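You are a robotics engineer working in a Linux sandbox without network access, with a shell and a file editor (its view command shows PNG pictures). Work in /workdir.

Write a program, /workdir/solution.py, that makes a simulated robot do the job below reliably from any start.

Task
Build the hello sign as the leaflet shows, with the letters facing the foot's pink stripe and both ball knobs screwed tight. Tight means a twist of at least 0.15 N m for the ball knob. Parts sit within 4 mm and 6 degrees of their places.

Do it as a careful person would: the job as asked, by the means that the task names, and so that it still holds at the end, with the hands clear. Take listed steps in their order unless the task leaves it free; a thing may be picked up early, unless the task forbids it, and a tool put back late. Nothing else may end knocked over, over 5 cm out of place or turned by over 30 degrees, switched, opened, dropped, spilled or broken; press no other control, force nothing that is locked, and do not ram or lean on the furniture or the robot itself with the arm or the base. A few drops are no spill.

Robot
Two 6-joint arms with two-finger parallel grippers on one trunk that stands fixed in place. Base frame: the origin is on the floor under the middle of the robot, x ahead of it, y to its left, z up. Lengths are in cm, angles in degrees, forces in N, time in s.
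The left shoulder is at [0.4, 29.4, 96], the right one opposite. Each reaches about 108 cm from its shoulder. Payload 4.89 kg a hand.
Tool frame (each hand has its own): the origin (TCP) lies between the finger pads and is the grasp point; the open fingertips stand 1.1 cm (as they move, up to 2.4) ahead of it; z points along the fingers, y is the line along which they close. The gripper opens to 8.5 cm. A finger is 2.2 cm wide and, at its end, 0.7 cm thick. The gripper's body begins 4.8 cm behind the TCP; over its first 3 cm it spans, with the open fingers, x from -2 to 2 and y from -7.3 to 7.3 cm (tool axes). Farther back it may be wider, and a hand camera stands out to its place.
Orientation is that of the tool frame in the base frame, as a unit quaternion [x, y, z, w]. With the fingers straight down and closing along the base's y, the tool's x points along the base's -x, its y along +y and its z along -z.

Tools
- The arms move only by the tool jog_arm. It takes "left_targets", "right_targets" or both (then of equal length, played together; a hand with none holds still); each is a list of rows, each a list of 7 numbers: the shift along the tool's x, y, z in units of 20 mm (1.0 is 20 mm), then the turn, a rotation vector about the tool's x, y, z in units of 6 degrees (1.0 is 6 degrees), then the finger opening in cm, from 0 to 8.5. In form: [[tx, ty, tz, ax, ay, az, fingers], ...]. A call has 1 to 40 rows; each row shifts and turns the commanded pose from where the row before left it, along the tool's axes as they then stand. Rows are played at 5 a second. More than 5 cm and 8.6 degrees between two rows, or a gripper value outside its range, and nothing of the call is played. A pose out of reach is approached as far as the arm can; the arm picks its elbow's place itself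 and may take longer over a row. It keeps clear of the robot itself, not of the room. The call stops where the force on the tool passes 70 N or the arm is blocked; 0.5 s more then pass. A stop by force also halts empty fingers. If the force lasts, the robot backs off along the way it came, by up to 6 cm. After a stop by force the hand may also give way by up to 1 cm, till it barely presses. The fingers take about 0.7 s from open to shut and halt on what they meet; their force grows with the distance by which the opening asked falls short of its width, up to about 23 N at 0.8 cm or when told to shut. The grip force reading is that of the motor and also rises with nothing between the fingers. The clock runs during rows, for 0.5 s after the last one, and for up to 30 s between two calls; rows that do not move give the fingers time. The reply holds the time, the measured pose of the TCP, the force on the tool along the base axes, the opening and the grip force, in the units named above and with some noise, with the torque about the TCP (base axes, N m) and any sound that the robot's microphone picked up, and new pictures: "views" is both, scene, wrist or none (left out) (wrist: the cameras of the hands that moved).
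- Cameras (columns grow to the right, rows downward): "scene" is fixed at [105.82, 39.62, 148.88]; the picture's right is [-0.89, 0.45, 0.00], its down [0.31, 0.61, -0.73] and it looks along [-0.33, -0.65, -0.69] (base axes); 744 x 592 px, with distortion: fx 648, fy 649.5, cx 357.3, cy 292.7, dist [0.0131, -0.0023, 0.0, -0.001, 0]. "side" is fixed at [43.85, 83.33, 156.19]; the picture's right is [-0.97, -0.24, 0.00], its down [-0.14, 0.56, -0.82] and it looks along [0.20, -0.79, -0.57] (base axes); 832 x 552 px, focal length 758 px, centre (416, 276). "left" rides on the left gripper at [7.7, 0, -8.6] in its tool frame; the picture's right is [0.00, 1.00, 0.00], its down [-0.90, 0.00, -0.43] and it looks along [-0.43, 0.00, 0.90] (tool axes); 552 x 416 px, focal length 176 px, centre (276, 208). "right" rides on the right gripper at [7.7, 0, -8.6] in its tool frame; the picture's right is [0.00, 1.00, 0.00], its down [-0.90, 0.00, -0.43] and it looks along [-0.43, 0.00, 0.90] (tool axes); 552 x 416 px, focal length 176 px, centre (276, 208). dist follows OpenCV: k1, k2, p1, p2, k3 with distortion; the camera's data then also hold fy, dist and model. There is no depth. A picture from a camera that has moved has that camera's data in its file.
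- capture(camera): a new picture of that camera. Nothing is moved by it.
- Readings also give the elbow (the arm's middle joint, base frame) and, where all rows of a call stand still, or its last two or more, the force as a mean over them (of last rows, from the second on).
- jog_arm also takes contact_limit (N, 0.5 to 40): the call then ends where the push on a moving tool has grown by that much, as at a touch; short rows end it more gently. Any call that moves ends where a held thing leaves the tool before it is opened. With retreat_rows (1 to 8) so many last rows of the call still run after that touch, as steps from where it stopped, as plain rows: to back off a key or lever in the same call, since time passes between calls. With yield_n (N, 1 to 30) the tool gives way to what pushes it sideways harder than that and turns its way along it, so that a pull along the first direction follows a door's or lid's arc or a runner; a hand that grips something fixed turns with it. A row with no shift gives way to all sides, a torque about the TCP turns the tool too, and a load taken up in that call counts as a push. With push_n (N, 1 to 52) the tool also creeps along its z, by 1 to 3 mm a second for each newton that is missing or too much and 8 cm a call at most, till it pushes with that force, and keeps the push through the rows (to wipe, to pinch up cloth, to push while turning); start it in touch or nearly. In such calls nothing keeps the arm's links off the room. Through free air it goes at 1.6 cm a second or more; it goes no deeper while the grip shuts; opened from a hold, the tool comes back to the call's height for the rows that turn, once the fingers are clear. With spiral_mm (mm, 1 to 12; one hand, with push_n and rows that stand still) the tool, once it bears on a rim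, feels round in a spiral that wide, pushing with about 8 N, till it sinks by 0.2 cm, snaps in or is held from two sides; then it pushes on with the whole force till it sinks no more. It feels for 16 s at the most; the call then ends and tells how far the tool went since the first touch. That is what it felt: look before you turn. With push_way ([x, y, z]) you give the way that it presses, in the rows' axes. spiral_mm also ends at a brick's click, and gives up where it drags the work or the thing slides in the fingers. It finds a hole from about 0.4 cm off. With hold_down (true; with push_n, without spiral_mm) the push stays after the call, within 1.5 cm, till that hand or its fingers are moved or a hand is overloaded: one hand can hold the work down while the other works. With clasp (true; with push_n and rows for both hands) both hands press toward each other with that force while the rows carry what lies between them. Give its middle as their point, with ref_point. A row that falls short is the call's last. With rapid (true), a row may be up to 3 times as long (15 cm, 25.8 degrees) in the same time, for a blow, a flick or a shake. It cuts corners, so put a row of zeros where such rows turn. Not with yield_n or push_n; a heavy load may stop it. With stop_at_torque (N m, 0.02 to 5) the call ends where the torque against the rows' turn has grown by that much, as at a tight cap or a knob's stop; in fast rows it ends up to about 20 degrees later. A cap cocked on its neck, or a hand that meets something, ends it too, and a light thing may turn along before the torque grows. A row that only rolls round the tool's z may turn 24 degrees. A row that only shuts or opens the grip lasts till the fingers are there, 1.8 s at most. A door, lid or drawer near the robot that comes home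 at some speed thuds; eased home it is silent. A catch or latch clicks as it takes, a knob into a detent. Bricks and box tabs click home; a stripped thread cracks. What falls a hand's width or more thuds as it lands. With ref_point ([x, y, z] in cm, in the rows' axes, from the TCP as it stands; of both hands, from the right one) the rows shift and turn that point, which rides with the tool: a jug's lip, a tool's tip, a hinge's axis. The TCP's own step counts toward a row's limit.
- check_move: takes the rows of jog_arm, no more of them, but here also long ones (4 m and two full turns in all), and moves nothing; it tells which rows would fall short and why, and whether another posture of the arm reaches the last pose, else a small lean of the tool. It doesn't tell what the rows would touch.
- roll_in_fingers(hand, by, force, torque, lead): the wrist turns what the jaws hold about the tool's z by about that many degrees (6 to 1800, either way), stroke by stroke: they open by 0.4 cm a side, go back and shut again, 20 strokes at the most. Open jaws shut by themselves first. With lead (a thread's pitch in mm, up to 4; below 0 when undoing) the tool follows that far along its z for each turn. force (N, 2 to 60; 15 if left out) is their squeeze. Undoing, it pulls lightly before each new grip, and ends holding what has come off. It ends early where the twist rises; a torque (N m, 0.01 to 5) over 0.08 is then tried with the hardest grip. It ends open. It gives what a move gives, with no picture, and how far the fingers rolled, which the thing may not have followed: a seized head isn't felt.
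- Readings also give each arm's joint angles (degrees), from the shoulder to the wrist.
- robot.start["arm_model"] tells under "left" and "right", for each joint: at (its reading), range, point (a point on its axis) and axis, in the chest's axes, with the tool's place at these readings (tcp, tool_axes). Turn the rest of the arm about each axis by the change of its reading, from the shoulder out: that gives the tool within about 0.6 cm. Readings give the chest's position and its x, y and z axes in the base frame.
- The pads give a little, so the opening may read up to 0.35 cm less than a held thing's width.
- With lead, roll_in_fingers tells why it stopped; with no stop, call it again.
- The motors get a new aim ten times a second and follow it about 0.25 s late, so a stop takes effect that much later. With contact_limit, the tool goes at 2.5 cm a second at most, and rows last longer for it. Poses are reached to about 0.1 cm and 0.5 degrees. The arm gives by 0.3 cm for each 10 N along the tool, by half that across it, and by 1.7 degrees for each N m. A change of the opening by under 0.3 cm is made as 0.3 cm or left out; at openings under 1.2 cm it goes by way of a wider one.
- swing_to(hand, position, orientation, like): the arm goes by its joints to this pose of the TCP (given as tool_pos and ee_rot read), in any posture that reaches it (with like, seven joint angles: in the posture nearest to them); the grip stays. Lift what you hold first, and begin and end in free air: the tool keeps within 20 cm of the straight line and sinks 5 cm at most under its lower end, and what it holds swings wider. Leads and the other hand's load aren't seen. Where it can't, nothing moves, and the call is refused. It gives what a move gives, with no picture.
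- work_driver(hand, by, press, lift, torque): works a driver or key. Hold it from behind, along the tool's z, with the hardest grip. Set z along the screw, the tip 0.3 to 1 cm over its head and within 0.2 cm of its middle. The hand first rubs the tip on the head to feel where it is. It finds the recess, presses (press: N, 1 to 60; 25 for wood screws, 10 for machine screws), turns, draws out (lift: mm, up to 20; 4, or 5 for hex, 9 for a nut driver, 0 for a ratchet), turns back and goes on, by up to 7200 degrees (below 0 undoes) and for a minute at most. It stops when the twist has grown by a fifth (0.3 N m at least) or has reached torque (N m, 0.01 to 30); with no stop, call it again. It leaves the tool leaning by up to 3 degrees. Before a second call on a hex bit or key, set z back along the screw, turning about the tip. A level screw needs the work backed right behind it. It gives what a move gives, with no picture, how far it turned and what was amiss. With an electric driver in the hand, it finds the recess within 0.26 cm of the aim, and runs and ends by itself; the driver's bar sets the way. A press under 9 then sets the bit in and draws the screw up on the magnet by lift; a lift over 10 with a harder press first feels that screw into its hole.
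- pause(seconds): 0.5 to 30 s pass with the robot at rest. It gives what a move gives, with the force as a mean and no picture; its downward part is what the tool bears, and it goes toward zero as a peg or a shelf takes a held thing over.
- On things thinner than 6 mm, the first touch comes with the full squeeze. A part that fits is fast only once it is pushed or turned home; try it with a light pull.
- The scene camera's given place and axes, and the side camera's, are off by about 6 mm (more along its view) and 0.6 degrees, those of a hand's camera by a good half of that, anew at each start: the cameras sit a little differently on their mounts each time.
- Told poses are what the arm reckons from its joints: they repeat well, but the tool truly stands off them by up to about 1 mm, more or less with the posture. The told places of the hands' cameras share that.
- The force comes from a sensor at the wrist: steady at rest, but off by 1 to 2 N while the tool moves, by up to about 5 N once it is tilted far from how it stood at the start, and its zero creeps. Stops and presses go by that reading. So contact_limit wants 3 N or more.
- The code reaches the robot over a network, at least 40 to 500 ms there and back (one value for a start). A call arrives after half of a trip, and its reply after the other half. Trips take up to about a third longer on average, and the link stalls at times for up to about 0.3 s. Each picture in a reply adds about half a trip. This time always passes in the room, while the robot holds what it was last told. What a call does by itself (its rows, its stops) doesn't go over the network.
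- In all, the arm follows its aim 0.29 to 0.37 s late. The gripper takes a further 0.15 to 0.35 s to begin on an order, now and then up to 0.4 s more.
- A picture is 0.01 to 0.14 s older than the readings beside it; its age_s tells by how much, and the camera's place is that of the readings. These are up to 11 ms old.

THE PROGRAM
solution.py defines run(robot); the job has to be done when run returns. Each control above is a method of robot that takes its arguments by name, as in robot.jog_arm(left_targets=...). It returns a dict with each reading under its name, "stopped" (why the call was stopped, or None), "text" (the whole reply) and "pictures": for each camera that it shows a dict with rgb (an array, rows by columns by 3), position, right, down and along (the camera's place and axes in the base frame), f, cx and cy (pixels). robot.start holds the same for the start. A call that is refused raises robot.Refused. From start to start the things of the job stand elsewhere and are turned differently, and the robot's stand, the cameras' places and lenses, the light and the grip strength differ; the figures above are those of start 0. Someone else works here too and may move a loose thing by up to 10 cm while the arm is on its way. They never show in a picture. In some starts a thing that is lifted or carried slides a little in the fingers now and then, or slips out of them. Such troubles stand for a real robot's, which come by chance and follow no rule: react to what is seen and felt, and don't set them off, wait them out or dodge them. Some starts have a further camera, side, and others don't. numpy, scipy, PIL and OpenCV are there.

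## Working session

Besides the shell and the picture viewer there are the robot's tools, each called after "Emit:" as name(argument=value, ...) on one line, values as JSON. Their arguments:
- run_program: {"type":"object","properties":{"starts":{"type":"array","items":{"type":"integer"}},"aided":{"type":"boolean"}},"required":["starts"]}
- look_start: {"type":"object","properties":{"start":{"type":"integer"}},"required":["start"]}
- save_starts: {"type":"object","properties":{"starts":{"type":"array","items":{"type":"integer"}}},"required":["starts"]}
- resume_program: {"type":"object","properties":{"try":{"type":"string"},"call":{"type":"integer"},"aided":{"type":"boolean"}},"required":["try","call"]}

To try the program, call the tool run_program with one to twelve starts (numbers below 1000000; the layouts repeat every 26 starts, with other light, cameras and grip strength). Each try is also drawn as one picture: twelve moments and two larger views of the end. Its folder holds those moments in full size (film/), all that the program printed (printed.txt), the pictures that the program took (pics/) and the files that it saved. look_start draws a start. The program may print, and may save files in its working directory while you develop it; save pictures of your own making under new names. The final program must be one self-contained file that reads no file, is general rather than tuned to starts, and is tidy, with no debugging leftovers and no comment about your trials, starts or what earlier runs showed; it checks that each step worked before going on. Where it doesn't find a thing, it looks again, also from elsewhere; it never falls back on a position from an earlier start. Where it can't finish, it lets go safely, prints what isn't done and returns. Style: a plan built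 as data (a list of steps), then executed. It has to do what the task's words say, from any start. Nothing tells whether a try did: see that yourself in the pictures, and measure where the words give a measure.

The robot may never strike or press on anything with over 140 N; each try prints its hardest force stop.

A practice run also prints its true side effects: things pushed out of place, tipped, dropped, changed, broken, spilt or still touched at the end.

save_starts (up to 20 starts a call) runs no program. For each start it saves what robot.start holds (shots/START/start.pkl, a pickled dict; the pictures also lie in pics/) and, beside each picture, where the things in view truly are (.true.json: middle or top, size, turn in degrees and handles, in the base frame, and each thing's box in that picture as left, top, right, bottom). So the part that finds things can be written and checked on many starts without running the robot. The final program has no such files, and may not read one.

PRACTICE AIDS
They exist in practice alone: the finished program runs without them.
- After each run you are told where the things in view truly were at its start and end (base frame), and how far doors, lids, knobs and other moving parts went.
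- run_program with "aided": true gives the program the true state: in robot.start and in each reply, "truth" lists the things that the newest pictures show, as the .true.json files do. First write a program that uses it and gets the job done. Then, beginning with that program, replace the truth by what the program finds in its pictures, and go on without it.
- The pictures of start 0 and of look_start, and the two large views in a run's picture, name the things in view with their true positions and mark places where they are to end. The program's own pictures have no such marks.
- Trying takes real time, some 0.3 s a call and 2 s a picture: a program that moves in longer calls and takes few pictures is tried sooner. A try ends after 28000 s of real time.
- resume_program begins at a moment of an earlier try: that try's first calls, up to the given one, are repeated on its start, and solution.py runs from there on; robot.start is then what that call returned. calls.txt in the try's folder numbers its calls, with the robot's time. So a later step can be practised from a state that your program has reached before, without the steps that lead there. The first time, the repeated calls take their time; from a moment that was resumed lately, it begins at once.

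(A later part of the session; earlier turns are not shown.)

```bash
cd /workdir; ls runs/053_start1031/pics | head -80 | tr '\n' ' '; sed -n 1,200p runs/053_start1031/calls.txt | cut -c1-150 | awk 'NR>35' | head -150
```

```text
000_left.json 000_left.png 000_right.json 000_right.png 000_scene.json 000_scene.png 000_side.json 000_side.png 004_right.json 004_right.png 005_scene.json 005_scene.png 009_right.json 009_right.png 013_right.json 013_right.png 017_right.json 017_right.png 021_right.json 021_right.png 022_scene.json 022_scene.png 026_right.json 026_right.png 031_right.json 031_right.png 037_right.json 037_right.png 040_right.json 040_right.png 041_scene.json 041_scene.png 044_right.json 044_right.png 048_right.json 048_right.png 051_right.json 051_right.png 054_right.json 054_right.png 058_right.json 058_right.png 062_right.json 062_right.png 066_right.json 066_right.png 071_right.json 071_right.png 072_scene.json 072_scene.png 075_right.json 075_right.png 080_right.json 080_right.png 081_scene.json 081_scene.png 098_right.json 098_right.png 099_scene.json 099_scene.png 1015_right.json 1015_right.png 1016_scene.json 1016_scene.png 1020_right.json 1020_right.png 1021_scene.json 1021_scene.png 1027_right.json 1027_right.png 1028_scene.json 1028_scene.png 1032_right.json 1032_right.png 1033_scene.json 1033_scene.png 1039_right.json 1039_right.png 1040_scene.json 1040_scene.png 36 124.7 s capture
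37 132.3 s jog_arm
38 132.5 s capture
39 139.7 s jog_arm
40 139.9 s capture
41 150.7 s jog_arm
42 154.1 s jog_arm
43 154.4 s capture
44 158.9 s jog_arm
45 165.1 s jog_arm
46 165.3 s capture
47 170.2 s jog_arm
48 172.4 s jog_arm
49 172.6 s capture
50 192.0 s jog_arm
51 195.5 s jog_arm
52 197.6 s jog_arm
53 197.8 s capture
54 198.2 s capture
55 200.7 s jog_arm
56 203.5 s jog_arm
57 203.7 s capture
58 206.5 s jog_arm
59 209.2 s jog_arm
60 211.2 s jog_arm
61 211.4 s capture
62 211.8 s capture
63 214.7 s jog_arm
64 216.7 s jog_arm
65 217.8 s jog_arm
66 219.0 s jog_arm
67 221.1 s jog_arm
68 223.9 s jog_arm
69 225.8 s jog_arm
70 227.4 s jog_arm
71 229.2 s jog_arm
72 230.6 s jog_arm
73 237.1 s jog_arm
74 238.6 s jog_arm
75 243.4 s jog_arm
76 245.5 s jog_arm
77 245.7 s capture
78 246.0 s capture
79 248.8 s jog_arm
80 250.9 s jog_arm
81 252.0 s jog_arm
82 253.2 s jog_arm
83 256.4 s jog_arm
84 260.8 s jog_arm
85 262.6 s jog_arm
86 264.6 s jog_arm
87 264.9 s capture
88 265.2 s capture
89 266.8 s jog_arm
90 269.0 s jog_arm
91 270.0 s jog_arm
92 270.3 s capture
93 270.6 s capture
94 272.1 s jog_arm
95 274.7 s jog_arm
96 276.1 s jog_arm
97 278.5 s jog_arm
98 279.9 s jog_arm
99 282.6 s jog_arm
100 283.6 s jog_arm
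101 283.9 s capture
102 284.2 s capture
103 285.7 s jog_arm
104 288.6 s jog_arm
105 291.0 s jog_arm
106 292.9 s jog_arm
107 294.3 s jog_arm
108 295.8 s jog_arm
109 298.0 s jog_arm
110 302.1 s jog_arm
111 304.3 s jog_arm
112 304.6 s capture
113 304.9 s capture
114 307.0 s jog_arm
115 309.4 s jog_arm
116 312.3 s jog_arm
117 312.5 s capture
118 316.4 s jog_arm
119 318.6 s jog_arm
120 318.9 s capture
121 322.0 s jog_arm
122 324.4 s jog_arm
123 326.3 s jog_arm
124 328.6 s jog_arm
125 330.4 s jog_arm
126 331.8 s jog_arm
127 332.1 s capture
128 332.4 s capture
129 335.3 s jog_arm
130 337.1 s jog_arm
131 338.4 s jog_arm
132 339.6 s jog_arm
133 346.4 s jog_arm
134 348.3 s jog_arm
135 348.5 s capture
136 348.9 s capture
137 350.4 s jog_arm
138 353.0 s jog_arm
139 355.2 s jog_arm
140 357.0 s jog_arm
141 358.5 s jog_arm
142 360.1 s jog_arm
143 362.0 s jog_arm
144 362.2 s capture
145 366.3 s jog_arm
146 368.4 s jog_arm
147 368.7 s capture
148 370.6 s jog_arm
149 373.7 s jog_arm
150 373.9 s capture
151 378.6 s jog_arm
152 382.0 s jog_arm
153 382.2 s capture
154 384.8 s jog_arm
155 385.1 s capture
156 388.1 s jog_arm
157 395.0 s jog_arm
158 396.9 s jog_arm
159 398.4 s jog_arm
160 398.6 s capture
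161 399.0 s capture
162 401.8 s jog_arm
163 403.6 s jog_arm
164 405.0 s jog_arm
165 406.2 s jog_arm
166 407.7 s jog_arm
167 409.5 s jog_arm
168 409.8 s capture
169 410.1 s capture
170 411.6 s jog_arm
171 414.4 s jog_arm
172 416.4 s jog_arm
173 418.3 s jog_arm
174 419.7 s jog_arm
175 421.3 s jog_arm
176 423.6 s jog_arm
177 423.8 s capture
178 426.7 s jog_arm
179 433.8 s jog_arm
180 434.0 s capture
181 434.3 s capture
182 437.2 s jog_arm
183 439.0 s jog_arm
184 440.0 s jog_arm
185 441.2 s jog_arm
```

View /workdir/runs/053_start1031/film.png

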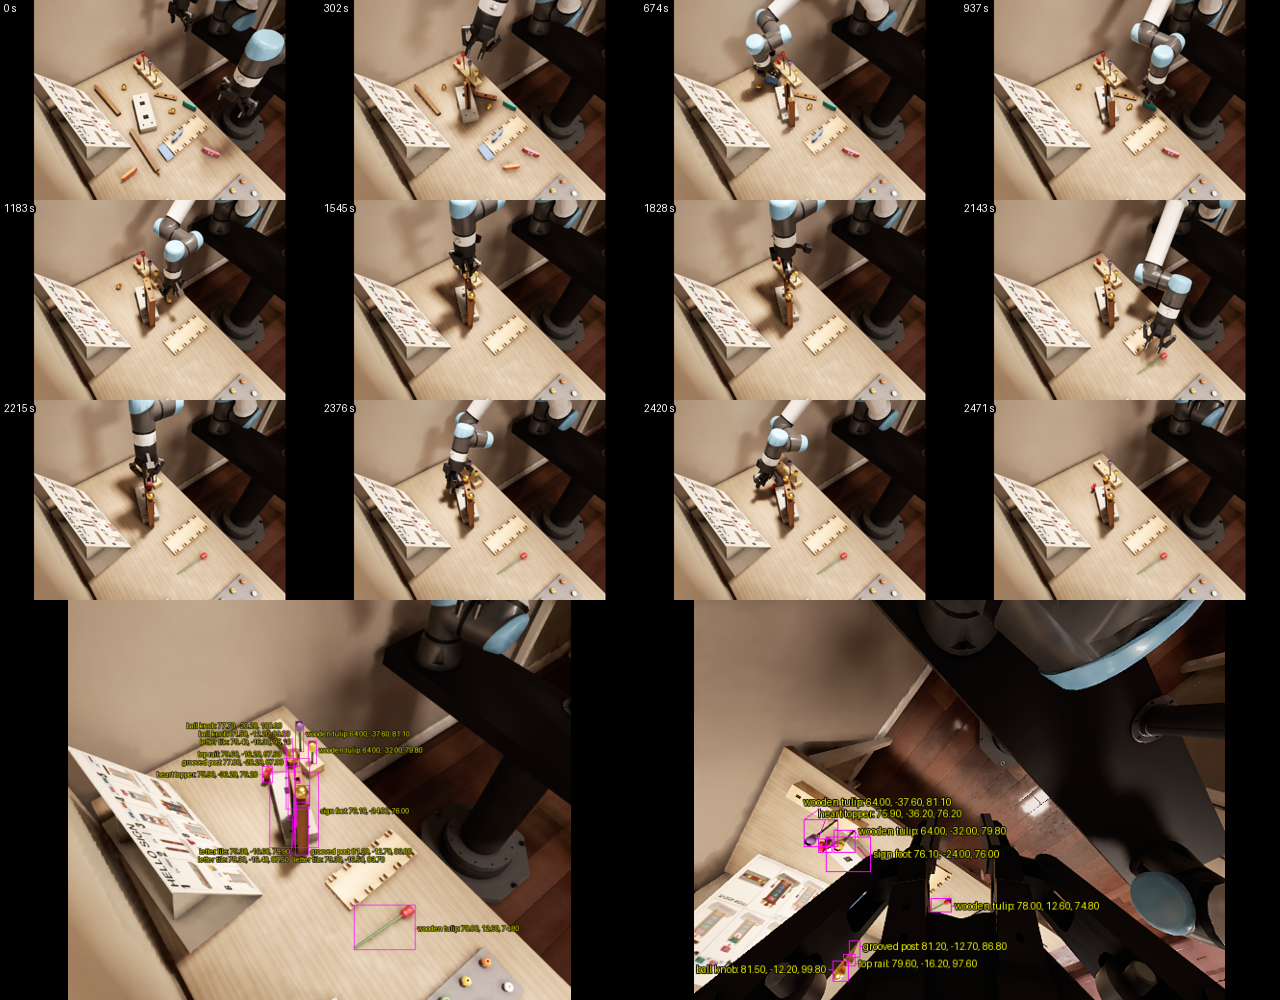

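```bash
cd /workdir && cat pc.py; ls runs/053_start1031/pics/*.png | xargs -n1 basename | sort -n | tr '\n' ' ' | cut -c1-1800; python3 pc.py 053_start1031 78 -20 76 20 0 260 scene
```

```text
exec(open('lib.py').read())
# pc.py RUN_startN x y z r n0 n1 [cam]: crops from pics/
run,r=sys.argv[1],float(sys.argv[5]);p=np.array(list(map(float,sys.argv[2:5])));a,b=int(sys.argv[6]),int(sys.argv[7]);cam=(sys.argv[8:]or[''])[0];ims=[]
for f in sorted(glob.glob(f'runs/{run}/pics/*{cam}.json'),key=lambda f:int(f.split('/')[-1].split('_')[0])):
    n=int(f.split('/')[-1].split('_')[0])
    if a<=n<=b:
        J=json.load(open(f));J['rgb']=cv2.imread(f[:-5]+'.png')[...,::-1];v=View(J,Camera((1,)*6),NOTHING);v.n=f.split('/')[-1][:-5]
        if v.project(p[None])[2][0] and ('scene' in f or np.linalg.norm(v.frame[:3,3]-p)<26):ims.append(crop(v,p,r,380)[0])
print(len(ims));sh.save('a',sh.grid(ims[:12],4))
000_left.png 000_right.png 000_scene.png 000_side.png 004_right.png 005_scene.png 009_right.png 013_right.png 017_right.png 021_right.png 022_scene.png 026_right.png 031_right.png 037_right.png 040_right.png 041_scene.png 044_right.png 048_right.png 051_right.png 054_right.png 058_right.png 062_right.png 066_right.png 071_right.png 072_scene.png 075_right.png 080_right.png 081_scene.png 098_right.png 099_scene.png 109_right.png 110_scene.png 114_right.png 115_scene.png 123_right.png 124_scene.png 135_right.png 136_scene.png 140_right.png 143_right.png 151_right.png 152_scene.png 159_right.png 160_scene.png 168_right.png 172_right.png 175_right.png 178_right.png 180_right.png 186_right.png 187_scene.png 194_right.png 195_scene.png 203_right.png 207_right.png 208_scene.png 224_right.png 225_scene.png 235_right.png 236_scene.png 240_right.png 241_scene.png 250_right.png 255_right.png 256_scene.png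 260_right.png 263_right.png 271_right.png 272_scene.png 280_right.png 281_scene.png 291_right.png 296_right.png 297_scene.png 313_right.png 314_scene.png 317_right.png 321_right.png 324_right.png 329_right.png 330_scene.png 343_right.png 344_scene.png 346_right.png 349_right.png 352_right.png 357_right.png 358_scene.png 370_right.png 371_scene.png 374_right.png 377_right.png 379_right.png 383_right.png 384_scene.png 399_right.png 400_scene.png 403_right.png 406_right.png 410_right.png 411_scene.png 420_right.png 421_scene.png 431_right.png 435_right.png 436_scene.png 445_right.png 446_scene.png 455_right.png 458_right.png 459_scene.png 468_right.png 469_scene.png 478_right.png 481_right.png 482_scene.png 490_right.png 491_scene.png 502_right.png 506_right.png 507_scene.png 517_right.png 518_scene.png 528_right.png 533_right.png 534_scene.png 550_right.png 551_scene.png 554_right.
20
```

View /workdir/v/a.png

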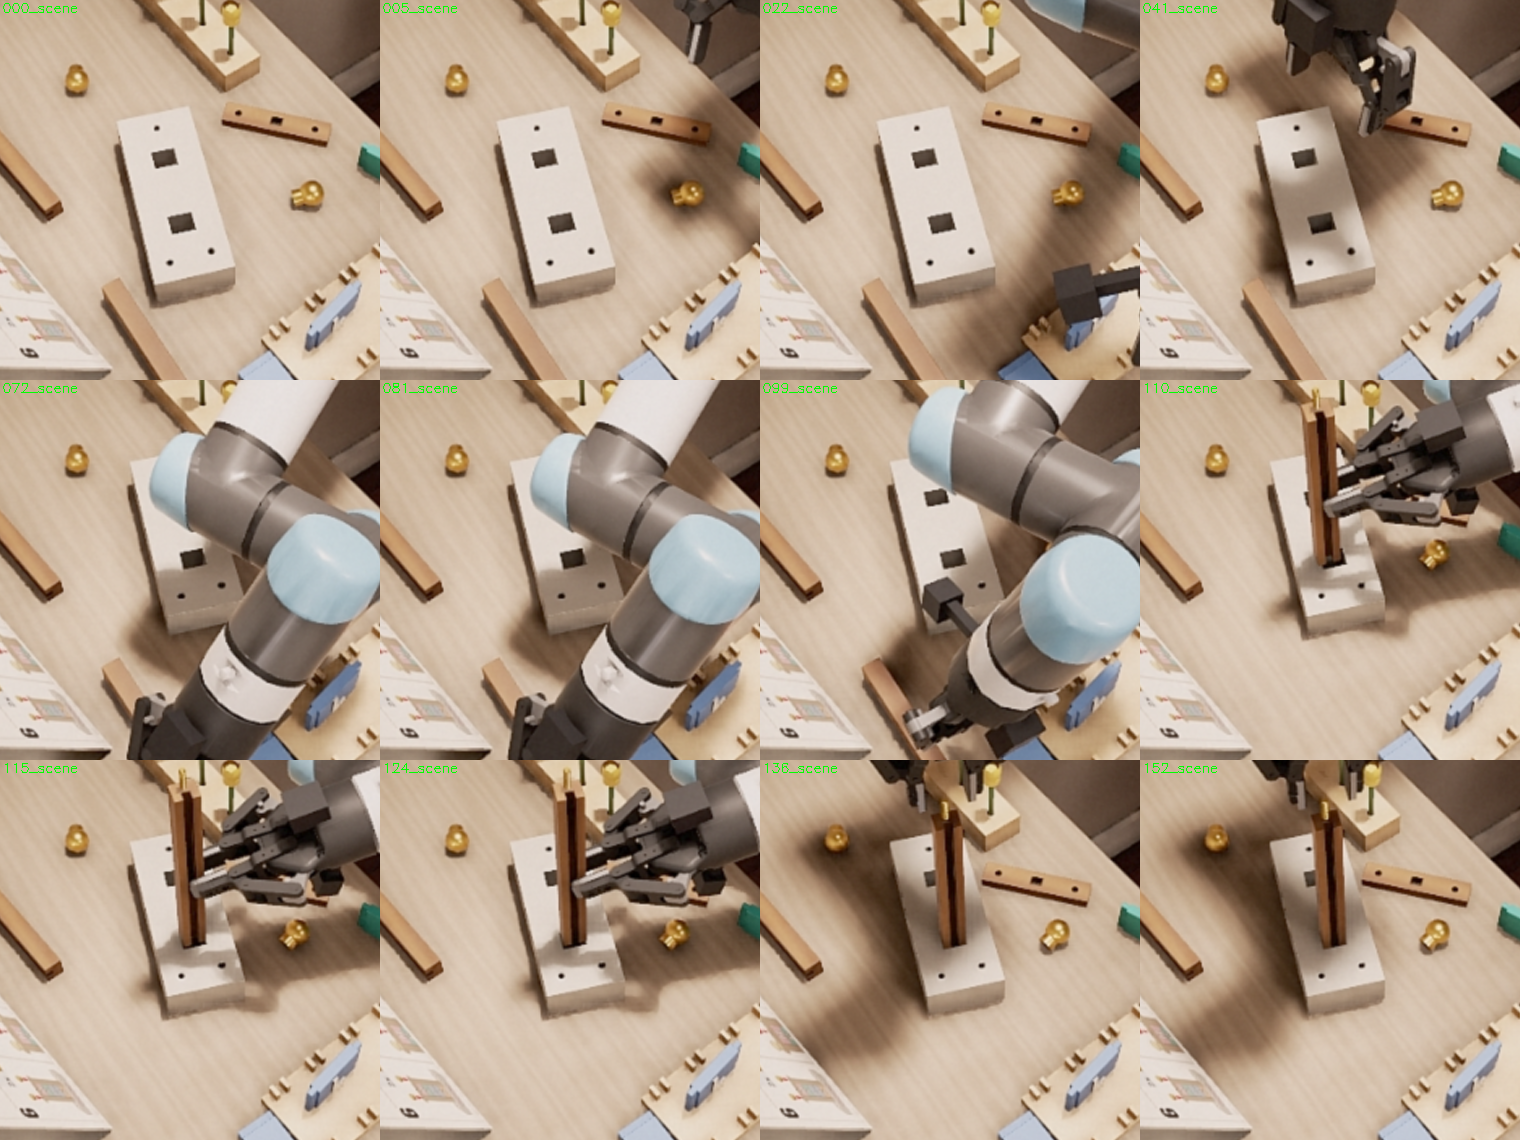

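```bash
cd /workdir && sed -n '/^def align/,$p' dev/f_see.py; sed -n '/^FOOT/,/^$/p' dev/c_kit.py; python3 pc.py 053_start1031 78 -20 76 18 60 112 right
```

```text
def align(views, things, blinds):
    """Turns the camera of some views, by up to two degrees, so that they best bear out the things' outlines."""
    outlines = [Outline(thing, view, blinds(thing)) for thing in things for view in views]
    span = np.arange(-24.0, 25, 2)
    right, down = max(itertools.product(span, span),
                      key=lambda moved: sum(outline.weights @ outline.matches(moved) for outline in outlines))
    views[0].camera.error = views[0].camera.error + np.r_[0, 0, 0, down, -right, 0] / views[0].focal[0]


def agreement(thing, views, blinds):
    """Per patch, how much of a thing's outlines the views should show, and how much of that they bear out."""
    totals = np.zeros((2, len(thing.kind.look.colours)))
    for view in views:
        outline = Outline(thing, view, blinds)
        np.add.at(totals[0], outline.patches, outline.weights)
        np.add.at(totals[1], outline.patches, outline.weights * outline.matches())
    return totals


# ---------------------------------------------------------------- finding things

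def sample(views, points, colour, blinds):
    """For each view, the evidence for a colour at a table of points; NaN where it does not show them."""
    return np.array([np.where(view.shows(points, blinds), view.evidence(view.colours(view.project(points)[0]), colour),
                              np.nan) for view in views])


def agreed(evidence):
    """What several views make of their samples together."""
    return np.float32(np.nansum(evidence, 0) / (np.isfinite(evidence).sum(0) + 0.7))


def rises(light, least, most):
    """Summed over the views, by how much each row of their samples is brighter just after it than just before."""
    light = np.pad(light, ((0, 0), (2, 2), (0, 0)), constant_values=np.nan)
    rise = np.minimum(light[:, 3:-1], light[:, 4:]) - np.maximum(light[:, :-4], light[:, 1:-3])
    return np.nan_to_num(np.clip(rise, 0, most) - least).sum(0)


def find_table(views):
    """The table's near right corner. Its top is brighter than what lies beyond its front edge and its end."""
    span = np.arange(-130.0, 131)
    light = sample(views, grid(span, span, TABLE_TOP), BRIGHT, NOTHING).astype(np.float32)
    out, along = np.arange(25.0, 90), np.arange(-110.0, 110)
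    lines = []
    for angle in range(-70, 71):
        cells = np.float32(carry(turn(Z, angle), grid(out, along))[..., 1::-1] - span[0])
        turned = np.array([cv2.remap(one, cells, None, cv2.INTER_NEAREST, borderValue=np.nan) for one in light])
        runs = np.cumsum(rises(turned, 0.5, 1.5)[:, ::-1], 1)
        gains = (runs - np.minimum.accumulate(runs, 1))[:, ::-1]
        row = gains.max(1).argmax()
        lines.append((gains.max(), angle, out[row], gains[row]))
    _, angle, front, gains = max(lines)
    edge = shift(z=TABLE_TOP) @ turn(Z, angle) @ shift(x=front)
    for view in views:
        view.balance(carry(edge, grid(np.arange(2.0, 36), along[gains.argmax()] + np.arange(5.0, 70))), NOTHING)
    return Thing(TABLE, to_table_end(edge, along, views, 0.4 * gains))


def to_table_end(edge, ends, views, bonus=0.0):
    """Slides a pose along the table's front edge to where the table ends."""
    points = carry(edge, grid(np.arange(1.0, 45), ends).swapaxes(0, 1))
    rise = sum(rises(sample(views, points, colour, NOTHING), 0.03, 0.5) for colour in (BRIGHT, TABLE.look.colour))
    return edge @ shift(y=ends[(rise.sum(1) + bonus).argmax()])


def guesses(kind, views, table, blinds, count=3, cell=0.5):
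    """Poses in which a kind of thing best covers its colour, as the views agree on it; the likeliest first."""
    xs, ys = np.arange(-3, 60, cell), np.arange(-3, 90, cell)
    span = cell * np.arange(-1, 1.001, 1 / int(np.abs(kind.boxes.corners()).max() / cell + 5))
    span *= len(span) // 2
    beside = np.max([top * (blinds.distances(carry(table, grid(xs, ys, top - 0.1))).min(-1) == 0) for top in TOPS], 0)
    beside = cv2.dilate(beside, np.ones((7, 7)))
    found = []
    for lie, floor in itertools.product(kind.lies, (0 * beside, beside)):
        middle = Thing(kind, lie).middle
        if floor.any() and (kind not in PARTS or kind.boxes.at(lie).corners()[:, 2].min() > 0.3):
            continue
        level = agreed(sample(views, carry(table, grid(xs, ys, floor + middle[2])), kind.look.colour, blinds))
        turned = turn(Z, np.arange(0, 180, 6))
        turned = turned @ shift(-middle[0], -middle[1]) @ lie
        scores = []
        for frame in turned:
            away = kind.boxes.at(frame).distances(grid(span, span, middle[2])).min(-1)
            inside, ring = away < 0.05, (away > 0.4) & (away < 1.4)
            kernel = np.float32(inside / inside.sum() - 0.7 * ring / ring.sum())
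            scores.append(cv2.filter2D(level, -1, kernel, borderType=cv2.BORDER_CONSTANT))
        best, which = np.max(scores, 0) * (floor >= floor.any()), np.argmax(scores, 0)
        for _ in range(count):
            i, j = np.unravel_index(best.argmax(), best.shape)
            found.append((best[i, j], table @ shift(xs[i], ys[j], floor[i, j]) @ turned[which[i, j]]))
            best[np.hypot(xs[:, None] - xs[i], ys - ys[j]) < 3] = -1
    found.sort(key=lambda pair: -pair[0])
    return [frame for score, frame in found if score > max(0.55 * found[0][0], 0.08)]


def merit(thing, views, blinds):
    expected, borne = agreement(thing, views, blinds).sum(1)
    return borne - 0.35 * expected


def likeness(thing, views, blinds):
    """How much of a thing's outlines the views should show, and which share of that they bear out."""
    expected, borne = agreement(thing, views, blinds).sum(1)
    return expected, borne / (expected + 1)


def find_leaflet(views, table):
    """The leaflet on its stand, at the back of the table's end."""
    tries = [Thing(LEAFLET, table @ shift(x, 27)) for x in (36, 39, 42, 45)]
    for leaflet in tries:
        fit([leaflet], views, lambda _: NOTHING, (5, 0.1, 0.002, 0.02, 0.02, 8), (16, 10, 6, 4))
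        ys = np.arange(-36.0, 36.1, 0.5)
        board = np.insert(grid(ys, np.arange(0.5, 20))[..., :2], 0, 0, -1)
        white = sample(views, carry(leaflet.pose @ BOARD, board), LEAFLET.look.colour, NOTHING)
        white = np.nansum(white, (0, 2)) / (np.isfinite(white).sum((0, 2)) + 1)
        window = np.r_[[-1] * 4, [1] * 4, [0.05] * 77, [1] * 4, [-1] * 4]
        leaflet.pose = leaflet.pose @ shift(y=ys[np.convolve(white, window, "valid").argmax() + len(window) // 2])
        fit([leaflet], views, lambda _: NOTHING, ON_TABLE, (8, 5, 3))
    return max(tries, key=lambda leaflet: merit(leaflet, views, NOTHING))


def sharpest(views, thing, blinds, count=6):
    """The views that show most of a thing, no two of them from the same place."""
    best = {}
    for view in sorted(views, key=lambda view: -Outline(thing, view, blinds).weights.sum()):
        best.setdefault(tuple(view.told[:3, 3].round()), view)
    return list(best.values())[:count]


def differ(kind, a, b):
    return min(apart(a @ like, b)[1] for like in kind.alike) > 45


def ways(thing, views, blinds):
    """The thing in each turn that has the same outline, with its merit; the likeliest first."""
    twins = [Thing(thing.kind, thing.pose @ twin) for twin in thing.kind.twins]
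    return sorted(((merit(twin, views, blinds), twin) for twin in twins), key=lambda way: -way[0])


def overlaps(thing, others):
    """Whether much of a thing would be inside of others."""
    body = thing.boxes.only([0])
    return (others.distances(body.grown(-0.4 * body.halves).corners()).min(1, initial=1) < 0.05).mean() > 0.2


def tumbled(kind, near, views, blinds):
    """The pose near a place, in any turn, in which a kind of thing best covers its colours in the views."""
    random, body = np.random.default_rng(3), kind.boxes.at(pose(-kind.middle))
    cell = (np.abs(body.corners()).max() + 5) / 22
    corner = np.r_[near[:2] - 22 * cell, TABLE_TOP]
    cells = corner + cell * np.indices((45, 45, 30)).reshape(3, 45, -1).transpose(1, 2, 0)
    levels = {colour: agreed(sample(views, cells, colour, blinds)).reshape(45, 45, 30) for colour in kind.box_colours}
    inner = carry(body.frames, random.uniform(-1, 1, (len(body.frames), 30, 3)) * body.grown(-0.25).halves[:, None])
    outer = random.uniform(-1, 1, (400, 3)) * (body.halves[0] + 1.3)
    outer = outer[body.distances(outer).min(1) > 0.6][:40]
    shares = [1, 1 if kind in TULIPS else 0.3][:len(inner)]

    def cover(frames, points, colour):
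        places = (carry(frames, points) - corner) / cell
        return map_coordinates(levels[colour], np.moveaxis(places, -1, 0), order=1).mean(-1)

    chances = levels[kind.look.colour].ravel().astype(float) ** 4 + 1e-12
    frames = pose(random.choice(cells.reshape(-1, 3), 15000, p=chances / chances.sum()),
                  Rotation.random(15000, random).as_matrix())
    for spread in np.geomspace(1, 0.1, 8):
        scores = sum(share * cover(frames, *box) for share, *box in zip(shares, inner, kind.box_colours))
        frames = frames[np.argsort(0.7 * cover(frames, outer, kind.look.colour) - scores)[:60]]
        steps = spread * random.normal(0, 1, (2, 20, 60, 3))
        sways = Rotation.from_rotvec(0.15 * steps[1].reshape(-1, 3)).as_matrix().reshape(20, 60, 3, 3)
        frames = np.concatenate([frames, *(frames @ pose(cell * steps[0], sways))])
    return frames[0] @ pose(-kind.middle)


def can_rest(thing, others):
    """Whether a thing is neither sunk into the table or into others, nor afloat."""
    corners = thing.boxes.only([0]).corners()
    lowest = np.min([thing.kind.boxes.at(lie).frames[:, 2, 3] for lie in thing.kind.lies], 0)
    return (corners[:, 2].min() > TABLE_TOP - 0.6 and others.grown(-0.4).distances(corners).min() > 0
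            and ((thing.boxes.frames[:, 2, 3] < TABLE_TOP + lowest + 0.6).all() or thing.room(others) < 0.8))


def settle(kind, frames, views, blinds, spread, others=()):
    """The ways in which a thing may lie near some poses, with their merits, and some `others`; the likeliest first."""
    found = list(others)
    for frame in frames:
        for reaches in ((8, 5, 4) if kind in PARTS else (24, 18, 12, 8, 5), (4, 3, 2)):
            thing = Thing(kind, frame)
            fit([thing], views, lambda _: blinds, spread, reaches)
            ranked = [(score, twin) for score, twin in ways(thing, views, blinds)
                      if spread is ANY_WAY or np.allclose(abs(twin.pose[2]), abs(thing.pose[2]), atol=0.05)]
            frame = ranked[0][1].pose
        found += ranked
    return sorted(found, key=lambda way: -way[0])


def or_leaning(level, views, blinds):
    """The ways in which a part may lean if the views clearly speak for that, else the level ones given."""
    thing = level[0][1]
    kind, (expected, share) = thing.kind, likeness(thing, views, blinds)
    alone = thing.room(blinds) > 0.3 or kind is KNOB or kind in (HEART, *TULIPS) and thing.pose[2, 2] > 0.999
    if kind not in PARTS or alone and share > 0.85:
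        return level
    starts = [thing.pose, tumbled(kind, thing.middle, views, blinds)]
    if kind in (POST, RAIL):
        starts += list(starts[1] @ turn(np.eye(3)[kind.boxes.halves[0].argmax()], [45, 90, 135]))
    if kind in TULIPS:
        under = shift(*Thing(kind, starts[1]).middle[:2], TABLE_TOP) @ turn(Z, heading(starts[1][:3, 2]))
        level = settle(kind, [under @ kind.rests[0]], views, blinds, ON_TABLE, level)
    leaning = [way for way in settle(kind, starts, views, blinds, ANY_WAY) if can_rest(way[1], blinds)]
    best = level[0][0]
    clearly = best + (0.2 if alone else 0.05) * (abs(best) + expected / 2)
    return leaning if leaning and leaning[0][0] > clearly else level


def find(kind, views, table, blinds, hints=(), upright=False):
    """The thing of a kind that the views bear out best, or None; and by how much its turn leads any other.

    An `upright` thing is taken to stand on its head only if that is plain to see.
    """
    def credit(ranked):
        thing = ranked[0][1]
        possible = carry(inverse(table), [thing.middle])[0, 0] > 0 and not overlaps(thing, blinds)
        return possible * likeness(thing, views, blinds)[1]

    frames, level, found = [*hints, *guesses(kind, views, table, blinds)], [], []
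    while frames and not (level and credit(level[-1]) > 0.7):
        sharp = sharpest(views, Thing(kind, frames[0]), blinds)
        first = settle(kind, frames[:1], sharp, blinds, ON_TABLE)
        middles = np.array([Thing(kind, frame).middle[:2] for frame in frames])
        here = np.linalg.norm(middles - [[middles[0]], [first[0][1].middle[:2]]], axis=-1).min(0) < 2.5
        ranked = settle(kind, itertools.compress(frames[1:], here[1:]), sharp, blinds, ON_TABLE, first)
        if kind is KNOB:    # from many sides, it looks much the same in every turn
            turned = shift(*ranked[0][1].middle[:2], TABLE_TOP) @ KNOB_TURNS
            ranked = settle(kind, turned, sharp, blinds, ON_TABLE, ranked)
        level.append(ranked)
        frames = list(itertools.compress(frames, ~here))
    for ranked in sorted(level, key=credit, reverse=True)[:4]:
        found.append(or_leaning(ranked, sharpest(views, ranked[0][1], blinds), blinds))
        if credit(found[-1]) > 0.7:
            break
    ranked = max(found, key=credit, default=None)
    if not ranked or credit(ranked) < 0.25:
        return None, 0
    ranked = [(score - 1.5 * PLAIN * (upright and way.pose[2, 2] < -0.5), way) for score, way in ranked]
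    best, thing = max(ranked, key=lambda way: way[0])
    lead = best - max((score for score, other in ranked if differ(kind, thing.pose, other.pose)), default=0)
    return thing, lead * (credit(ranked) > 0.45)
FOOT = Kind(
    "foot", Boxes.spanning((-10, 10, -4, 4, 0, 4)),
    Look(("white", slab(-10, 10, -4, 4, 0, 4)), ("bright", slab(-10, 10, -4, 4, 3.99, 4.01)),
         ("redder", slab(-6, 6, -4.02, -4, 1.65, 2.35)),
         *[("dark", slab(x - 1.03, x + 1.03, -1.23, 1.23, 4.01, 4.02)) for x in (-4, 4)],
         *[("dark", rings((x, y, 0), (4.01, 0.34), (4.02, 0.34))) for x, y in STEM_HOLES]),
    Grasps.joined([pinches([(x, 0, 2.6)], Y, 8.0, -Z, SLANTS[1:-1], 0.8, abs(x)) for x in (-1.5, 0, 1.5)]),
    twins=HALF_TURN)

3
```

```bash
cd /workdir && sed -n '1,/^def fit/p' dev/f_see.py; sed -n 1,94p dev/g_bench.py
```

```text
# ---------------------------------------------------------------- seeing

HUE_TABLE = np.array(list(HUES.values()), np.float32)
SHADE_TABLE = np.array(list(SHADES.values()), np.float32)
TINTS = np.array([turn(Z, direction)[:2, 0] * (least > 0) / (1.2 * least + 0.05)
                  for direction, _, least, _ in HUES.values()] + [(0, 0)] * len(SHADES), np.float32)
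BRIGHT = COLOURS.index("bright")
ON_TABLE = (2, 2, 1e-4, 1e-3, 1e-3, 15)       # how far a pose may be off: three shifts, three turns
ANY_WAY = (2, 2, 1, 8, 8, 15)
TOPS = (1.0, 3.2, 4.0)                        # of the holder, the block and the foot, on which a part may lie
PLAIN = 14.0                                  # by this much one way of lying has to lead all others


@dataclass(eq=False)
class Thing:
    kind: Kind
    pose: np.ndarray = None
    sure: bool = False      # it need not be examined
    guessed: bool = False   # it could not be seen which way round it is
    handled: bool = False   # it has been in the fingers
    seated: bool = False    # it has been built in

    @property
    def boxes(self):
        return self.kind.boxes.at(self.pose)

    @property
    def middle(self):
        return carry(self.pose, [self.kind.middle])[0]

    def room(self, others, enough=1.0):
        """How far it is from other boxes, up to `enough`."""
        return clearance(self.boxes.frames[None], self.boxes.halves, others, enough)[0]


@dataclass(eq=False)
class Camera:
    """How far a camera may be off its told pose, and how far it was found to be."""
    spread: tuple
    error: np.ndarray = field(default_factory=lambda: np.zeros(6))


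def tone(rgb):
    """Pixel values on a scale on which a change of light is a shift."""
    return np.log((rgb + 10) / (295 - rgb))


def hue(rgb):
    return -np.diff(tone(rgb), axis=-1)


class View:
    """A picture, its camera's geometry, and the robot's parts that stood in it."""

    def __init__(self, picture, camera, robot_boxes):
        self.camera = camera
        self.robot_boxes = robot_boxes.only(robot_boxes.distances(np.array(picture["position"])) > 0.5)
        self.rgb = cv2.GaussianBlur(picture["rgb"].astype(np.float32), (0, 0), 0.5)
        axes = np.stack([picture[name] for name in ("right", "down", "along")], 1)
        self.told = pose(picture["position"], Rotation.from_matrix(axes).as_matrix())
        self.focal = np.array([picture["f"], picture.get("fy", picture["f"])])
        self.centre = np.array([picture["cx"], picture["cy"]]) - 0.5
        self.distortion = picture.get("dist", np.zeros(5))
        self.table_hue = np.array([0.4, 0.46], np.float32)

    @property
    def frame(self):
        return twisted(self.told, self.camera.error)

    def project(self, points):
        """Pixel places and depths of points, and which of them fall into the picture."""
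        local = carry(inverse(self.frame), points)
        depth = local[..., 2]
        x, y = np.moveaxis(local[..., :2] / np.maximum(depth, 1e-3)[..., None], -1, 0)
        k1, k2, p1, p2, k3 = self.distortion
        r = x * x + y * y
        gain = 1 + r * (k1 + r * (k2 + r * k3))
        pixels = self.centre + self.focal * np.stack([x * gain + 2 * p1 * x * y + p2 * (r + 2 * x * x),
                                                      y * gain + 2 * p2 * x * y + p1 * (r + 2 * y * y)], -1)
        inside = (pixels > 3).all(-1) & (pixels < np.array(self.rgb.shape[1::-1]) - 4).all(-1) & (r < 6) & (depth > 2)
        return pixels, depth, inside

    def shows(self, points, blinds):
        """Which points are in the picture with neither the robot nor one of the blinds before them."""
        shown = self.project(points)[2]
        shown[shown] = ~Boxes.joined([self.robot_boxes, blinds]).hide(self.frame[:3, 3], points[shown])
        return shown

    def colours(self, pixels):
        """The picture's colours at a table of pixel places."""
        return cv2.remap(self.rgb, pixels.astype(np.float32), None, cv2.INTER_LINEAR, borderMode=cv2.BORDER_REPLICATE)

    def balance(self, points, blinds):
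        """Takes the table's hue from points of its top."""
        pixels = self.project(points[self.shows(points, blinds)])[0]
        if len(pixels) > 30:
            rgb = self.colours(pixels[None])[0]
            hues, usable = hue(rgb), (rgb[:, 0] > 45) & (rgb[:, 0] < 250)
            for width in (0.25, 0.12, 0.08, 0.08):
                weights = usable * np.exp(-((hues - self.table_hue) ** 2).sum(1) / (2 * width ** 2))
                self.table_hue = np.float32((weights @ hues + self.table_hue) / (weights.sum() + 1))

    def evidence(self, rgb, colours):
        """How much a table of pixels speaks for the colour given for each of its rows."""
        colours = np.broadcast_to(colours, rgb.shape[:1])[:, None]
        direction, spread, least, most = np.moveaxis(HUE_TABLE[np.minimum(colours, len(HUES) - 1)], -1, 0)
        a, b = np.moveaxis(hue(rgb) - self.table_hue, -1, 0)
        strength, off = np.hypot(a, b), (np.degrees(np.arctan2(b, a)) - direction + 180) % 360 - 180
        own = (np.clip(0.5 + (strength - least) / np.abs(least) * 1.4, 0, 1)
               * np.clip(0.5 + 2 * (1 - strength / most), 0, 1)
               * np.clip((rgb.max(-1) - 12) / 16, 0, 1) / (1 + np.square(np.square(off / spread))))
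        channels = tone(np.dstack([rgb, rgb.min(-1)]))
        return np.where(colours < len(HUES), own, (channels * SHADE_TABLE[np.maximum(colours - len(HUES), 0)]).sum(-1))


class Outline:
    """Samples along what a view should show of a thing's outlines."""

    def __init__(self, thing, view, blinds):
        look, frame = thing.kind.look, view.frame
        eye = carry(inverse(thing.pose), frame[None, :3, 3])[0]
        rim = look.outline(eye)
        rim = rim[view.shows(carry(thing.pose, look.points[rim]), blinds)]
        patches, rays = look.patches[rim], look.points[rim] - eye
        across = np.cross(rays, look.steps[rim])
        inward = np.einsum("ni,ni->n", look.middles[patches] - eye, unit(across))
        outward = unit(across) * -np.sign(inward)[:, None] @ thing.pose[:3, :3].T
        flat = outward @ frame[:3, :2]
        self.view, self.colours, self.patches = view, look.colours[patches], patches
        self.points = carry(thing.pose, look.points[rim])
        self.pixels, depths, _ = view.project(self.points)
        self.normals = unit(flat)
        self.gains = outward * (view.focal[0] / depths / np.linalg.norm(flat, axis=1))[:, None]
        lengths = np.linalg.norm(across, axis=1) * view.focal[0] / depths / np.linalg.norm(rays, axis=1)
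        self.halves = np.abs(inward) * np.linalg.norm(self.gains, axis=1)
        self.weights = np.minimum(lengths / 3, 1) * np.clip(self.halves - 0.6, 0, 1)

    def profiles(self, offsets, moved=0):
        """The colours across each sample, and two measures of its own colour there: an absolute and a relative one."""
        rgb = self.view.colours(self.pixels[:, None] + moved + offsets[..., None] * self.normals[:, None])
        absolute, tints = self.view.evidence(rgb, self.colours), TINTS[self.colours, None]
        return rgb, np.array([absolute, np.where(tints.any(-1), (hue(rgb) * tints).sum(-1), absolute)])

    def matches(self, moved=0):
        """How well each sample parts its patch's colour from another one, from -1 to 1."""
        if not len(self.points):
            return np.zeros(0)
        depths = np.clip(self.halves, 1, np.maximum(2, 0.25 * np.linalg.norm(self.gains, axis=1)))
        evidence = self.profiles(depths[:, None] * (-1, 1), moved)[1]
        steps = np.clip(evidence[..., 0] - evidence[..., 1], -1, 1).max(0)
        return np.where(self.colours == BRIGHT, np.maximum(steps, -0.5 * steps), steps)     # a top may be in shadow

    def edges(self, reach):
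        """How far out from each sample its edge lies in the picture (pixels), and how plain that edge is."""
        stride = max(0.5, reach / 8)
        offsets = stride * np.arange(-int(reach / stride) - 4, int(reach / stride) + 5)
        rgb, evidence = self.profiles(offsets)
        slope = np.linalg.norm(rgb[:, 2:] - rgb[:, :-2], axis=-1)
        spans = np.lib.stride_tricks.sliding_window_view(evidence, 3, -1).mean(-1)
        step = np.clip(spans[..., :-6] - spans[..., 6:], 0, 1).mean(0)
        before, slope, after, offsets = slope[:, 2:-4], slope[:, 3:-3], slope[:, 4:-2], offsets[4:-4]
        contrast = slope / (slope + 0.08 * rgb[:, 4:-4].mean(-1) + 4)
        plain = step * contrast * ((slope >= before) & (slope > after))
        best = np.arange(len(plain)), (plain / (1 + (offsets / reach) ** 2)).argmax(1)
        bend = np.maximum(2 * slope[best] - before[best] - after[best], 1e-6)
        return offsets[best[1]] + stride * np.clip((after[best] - before[best]) / bend / 2, -0.5, 0.5), plain[best]


def in_radians(spread):
    return np.r_[spread[:3], np.radians(spread[3:])]


def fit(things, views, blinds, spread, reaches=(6, 4, 2.5, 2), axes=None, cameras=()):


# ---------------------------------------------------------------- the bench

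ROOM = Boxes.spanning(                  # in the table's frame:
    (-150, 100, -20, -1.3, -74, 120),   # the wall at its end,
    (62, 140, -20, 200, 0, 200),        # what lies behind it,
    (6, 34, 85, 160, 0, 8),             # another kit
    (39, 62, 74, 120, 0, 28))           # and that kit's leaflet
WORK_MIDDLE = (20, 40)
SAG = 2.4       # a part is carried this much higher than it need be, as it may slide in the fingers
UNSURVEYED = Boxes.spanning((-150, 100, -20, 7, -74, 120), (-2, 62, -20, 200, 0, 17), (36, 62, -20, 200, 0, 28))


class Bench:
    """What is known of the table and of the things on it."""

    def __init__(self, table):
        self.table, self.things = table, []
        self.unknown, self.idle_arm = UNSURVEYED, NOTHING

    def place(self, x, y, z=0.0):
        return carry(self.table.pose, [(x, y, z)])[0]

    def of(self, kind):
        return [thing for thing in self.things if thing.kind is kind]

    def loose(self):
        """The parts that are still to be built in."""
        return [thing for thing in self.things if thing.kind in PARTS and not thing.seated]

    def beneath(self, part):
        """The things that a part lies or leans on."""
        return [thing for thing in self.things if thing.middle[2] < part.middle[2] and thing.room(part.boxes) < 0.3]

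    def relocate(self, thing, frame):
        """Notes a thing's new pose. What is built into the foot goes along with it."""
        for part in self.things if thing in self.of(FOOT) else ():
            if part.seated:
                part.pose = frame @ inverse(thing.pose) @ part.pose
        thing.pose = frame

    def blinds(self, *without):
        """All that stands on the table or round it."""
        return Boxes.joined([ROOM.at(self.table.pose), *(thing.boxes for thing in self.things if thing not in without)])

    def obstacles(self, *without):
        return Boxes.joined([self.table.boxes, self.unknown.at(self.table.pose), self.idle_arm, self.blinds(*without)])

    def stance(self, part):
        """Where a part is, what it is plugged into, and how far it has to rise to come free of what is round it."""
        rises, boxes = np.arange(1.0, 26, 0.5), part.boxes
        room = clearance(shift(z=rises)[:, None] @ boxes.frames, boxes.halves, self.blinds(part), 1)
        hosts = [thing for thing in self.of(FOOT) + self.of(BLOCK) if thing is not part and part.pose[2, 2] > 0.98
                 and thing.boxes.grown(-0.4).distances(part.pose[:3, 3]).min() == 0]
        return Stance(part.pose, rises[(room > 0.4).argmax()], host=next(iter(hosts), None))

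    def free_shifts(self, part, *without):
        """The ways in which a part can slide over the table without meeting anything or nearing the edge."""
        ways = (self.table.pose @ turn(Z, np.arange(0, 360, 22.5)))[:, :3, 0]
        shifts = np.vstack([length * ways for length in (2.5, 5, 8, 12)])
        boxes, others = part.boxes.grown(-0.15), self.blinds(part, *without)
        rooms = np.array([clearance(pose(share * shifts)[:, None] @ boxes.frames, boxes.halves, others, 0.6)
                          for share in np.linspace(0, 1, 7)])
        inward = shifts @ self.table.pose[:3, 0]
        spare = (part.middle - self.table.pose[:3, 3]) @ self.table.pose[:3, 0] - 6
        return shifts[(rooms >= rooms[0] - 0.02).all(0) & (rooms[-1] > 0) & (inward > -max(spare, 0.5))]

    def stopovers(self, kind, others, base, count=8):
        """For each way in which a part can rest, stances on the roomiest places within easy reach of an arm's base."""
        places = grid(np.arange(6.0, 38, 2), np.arange(12.0, 80, 2)).reshape(-1, 3)
        far = np.linalg.norm(carry(self.table.pose, places) - base, axis=1)
        outlying = np.maximum([16 - places[:, 0], 22 - places[:, 1], places[:, 1] - 66, far - 82], 0)
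        liking = -outlying.T @ (0.5, 0.2, 0.3, 0.25)
        stances = []
        for rest in kind.rests:
            round_and_upright = len(kind.alike) > 2 and rest[2, 2] > 0.9
            shaky = 20 * (Thing(kind, rest).middle[2] > 5)
            for angle in range(0, 1 if round_and_upright else 360, 30):
                poses = pose(places) @ turn(Z, angle) @ rest
                on_table = carry(poses, kind.boxes.corners())[..., 0].min(1) > 4
                room = clearance((self.table.pose @ poses)[:, None] @ kind.boxes.frames, kind.boxes.halves, others, 6)
                worth = np.where(on_table & (room > 1.2), room + liking, -np.inf)
                for _ in range(3 * count if round_and_upright else count):
                    n = worth.argmax()
                    if np.isfinite(worth[n]):
                        stances.append(Stance(self.table.pose @ poses[n], cost=0.15 * (6 - worth[n]) + shaky))
                        worth[np.linalg.norm(places - places[n], axis=1) < 7] = -np.inf
        return stances


class Mover:
    """Moves an arm, and what it holds, clear of what is on the bench."""
```

View /workdir/v/a.png

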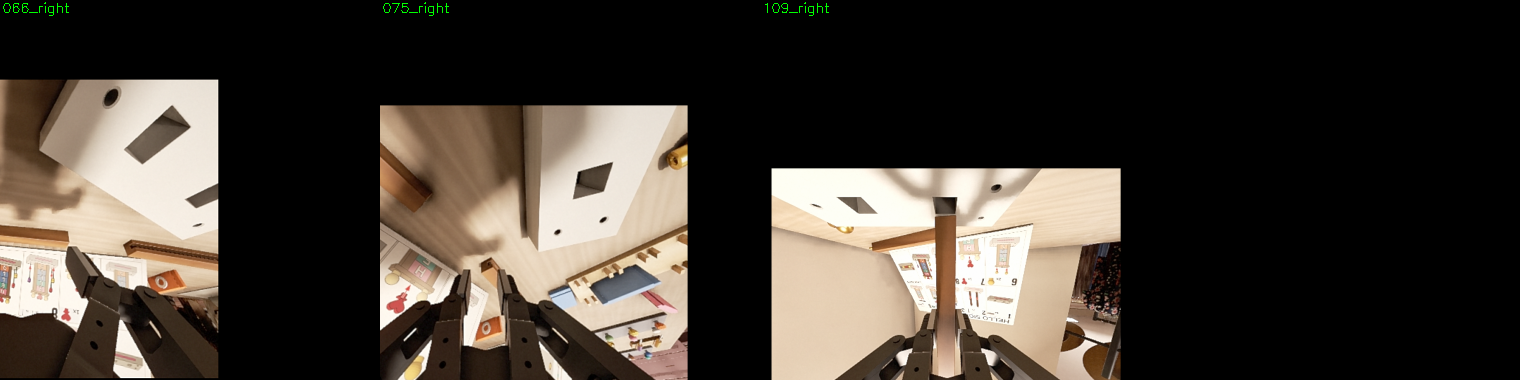

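Emit:
save_starts(starts=[1031])

```text
shots/1031: start.pkl, pics/000_scene.true.json, pics/000_right.true.json, pics/000_left.true.json, pics/000_side.true.json
```

```bash
cd /workdir && cat t46.py | cut -c1-240; cat runs/053_start1031/pics/075_right.json; sed -n '/^class Linkage/,$p' dev/b_arm.py | grep -n "def " 
```

```text
exec(open('lib.py').read())
import os
# survey replay on real runs
PRE=int(os.environ.get('PRE',0))
for run in sys.argv[1:]:
    C=caps('/workdir/runs/'+run)[:12];cams={c['cam']:camera_for(c['cam']) for c in C};V=[view_of(c,cams) for c in C];t0=time.time()
    tr=list({(t['name'],tuple(t['centre'])):t for c in C for t in c['truth']}.values())
    e=Eyes.__new__(Eyes);e.bench=b=Bench(Thing(TABLE,C[0]['table']));e.cameras=cams;k=[0]
    def look(*a):e.views=list(V)
    e.look=look;e.capture=lambda *a:None;info={}
    _f0=globals().setdefault('_f0',find)
    def find(kind,views,*a,**kw):
        t,l=_f0(kind,views,*a,**kw);info['last']=(l,likeness(t,views,a[1])[1] if t else 0);return t,l
    def search(thing):
        if thing.kind is FOOT and thing.pose is None:
            e.spot(thing);s0=info['last'][1];thing.pose=None
            if PRE:e.calibrate((8,6,4,3))
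            e0=cams[C[0]['cam']].error*[1,1,1,57,57,57];e.spot(thing);print(run,'foot %.2f %.2f'%(s0,info['last'][1]),e0,end=' ')
        if not e.spot(thing):print('NONE',thing.kind.name);thing.pose=shift(z=-100)
        thing.info=info['last']
    e.search=search
    if PRE:e.add=lambda t:(search(t),b.things.append(t)) if t.kind is FOOT else 1/0
    try:e.survey()
    except Exception:
        if not PRE:raise
    print(cams[C[0]['cam']].error*[1,1,1,57,57,57])
    if not PRE:print(' '.join(f"{t.kind.name.replace('letter ','')[:3]}:{t.info[0]:.0f}/{t.info[1]:.2f}/{np.abs(x[0]).max():.1f}" for t in b.things[1:] for x in [error(t,tr)] if x))
    R=[x for x in caps('/workdir/runs/'+run)[14:60] if x['cam']=='scene'][0];pts=np.array([t.middle for t in things_of(R)[1:]]);s=cams['scene'];O=[v for v in V if v.camera is s][0];got=O.project(pts)[0];s.error=R['error'];print('  scene px 
{"position": [83.42, -27.55, 89.24], "right": [-0.8029, 0.5942, 0.0474], "down": [0.4832, 0.6022, 0.6356], "along": [0.3491, 0.5331, -0.7707], "f": 176.4, "cx": 276.0, "cy": 208.0, "age_s": 0.027}4:    def __init__(self, side, start):
11:    def links(self, joints):
21:    def tool(self, joints):
24:    def solve(self, tools):
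42:    def balls(self, links):
46:    def boxes(self, joints, gap):
56:def fingertip(gap):
62:def hand_shape(gap):
```

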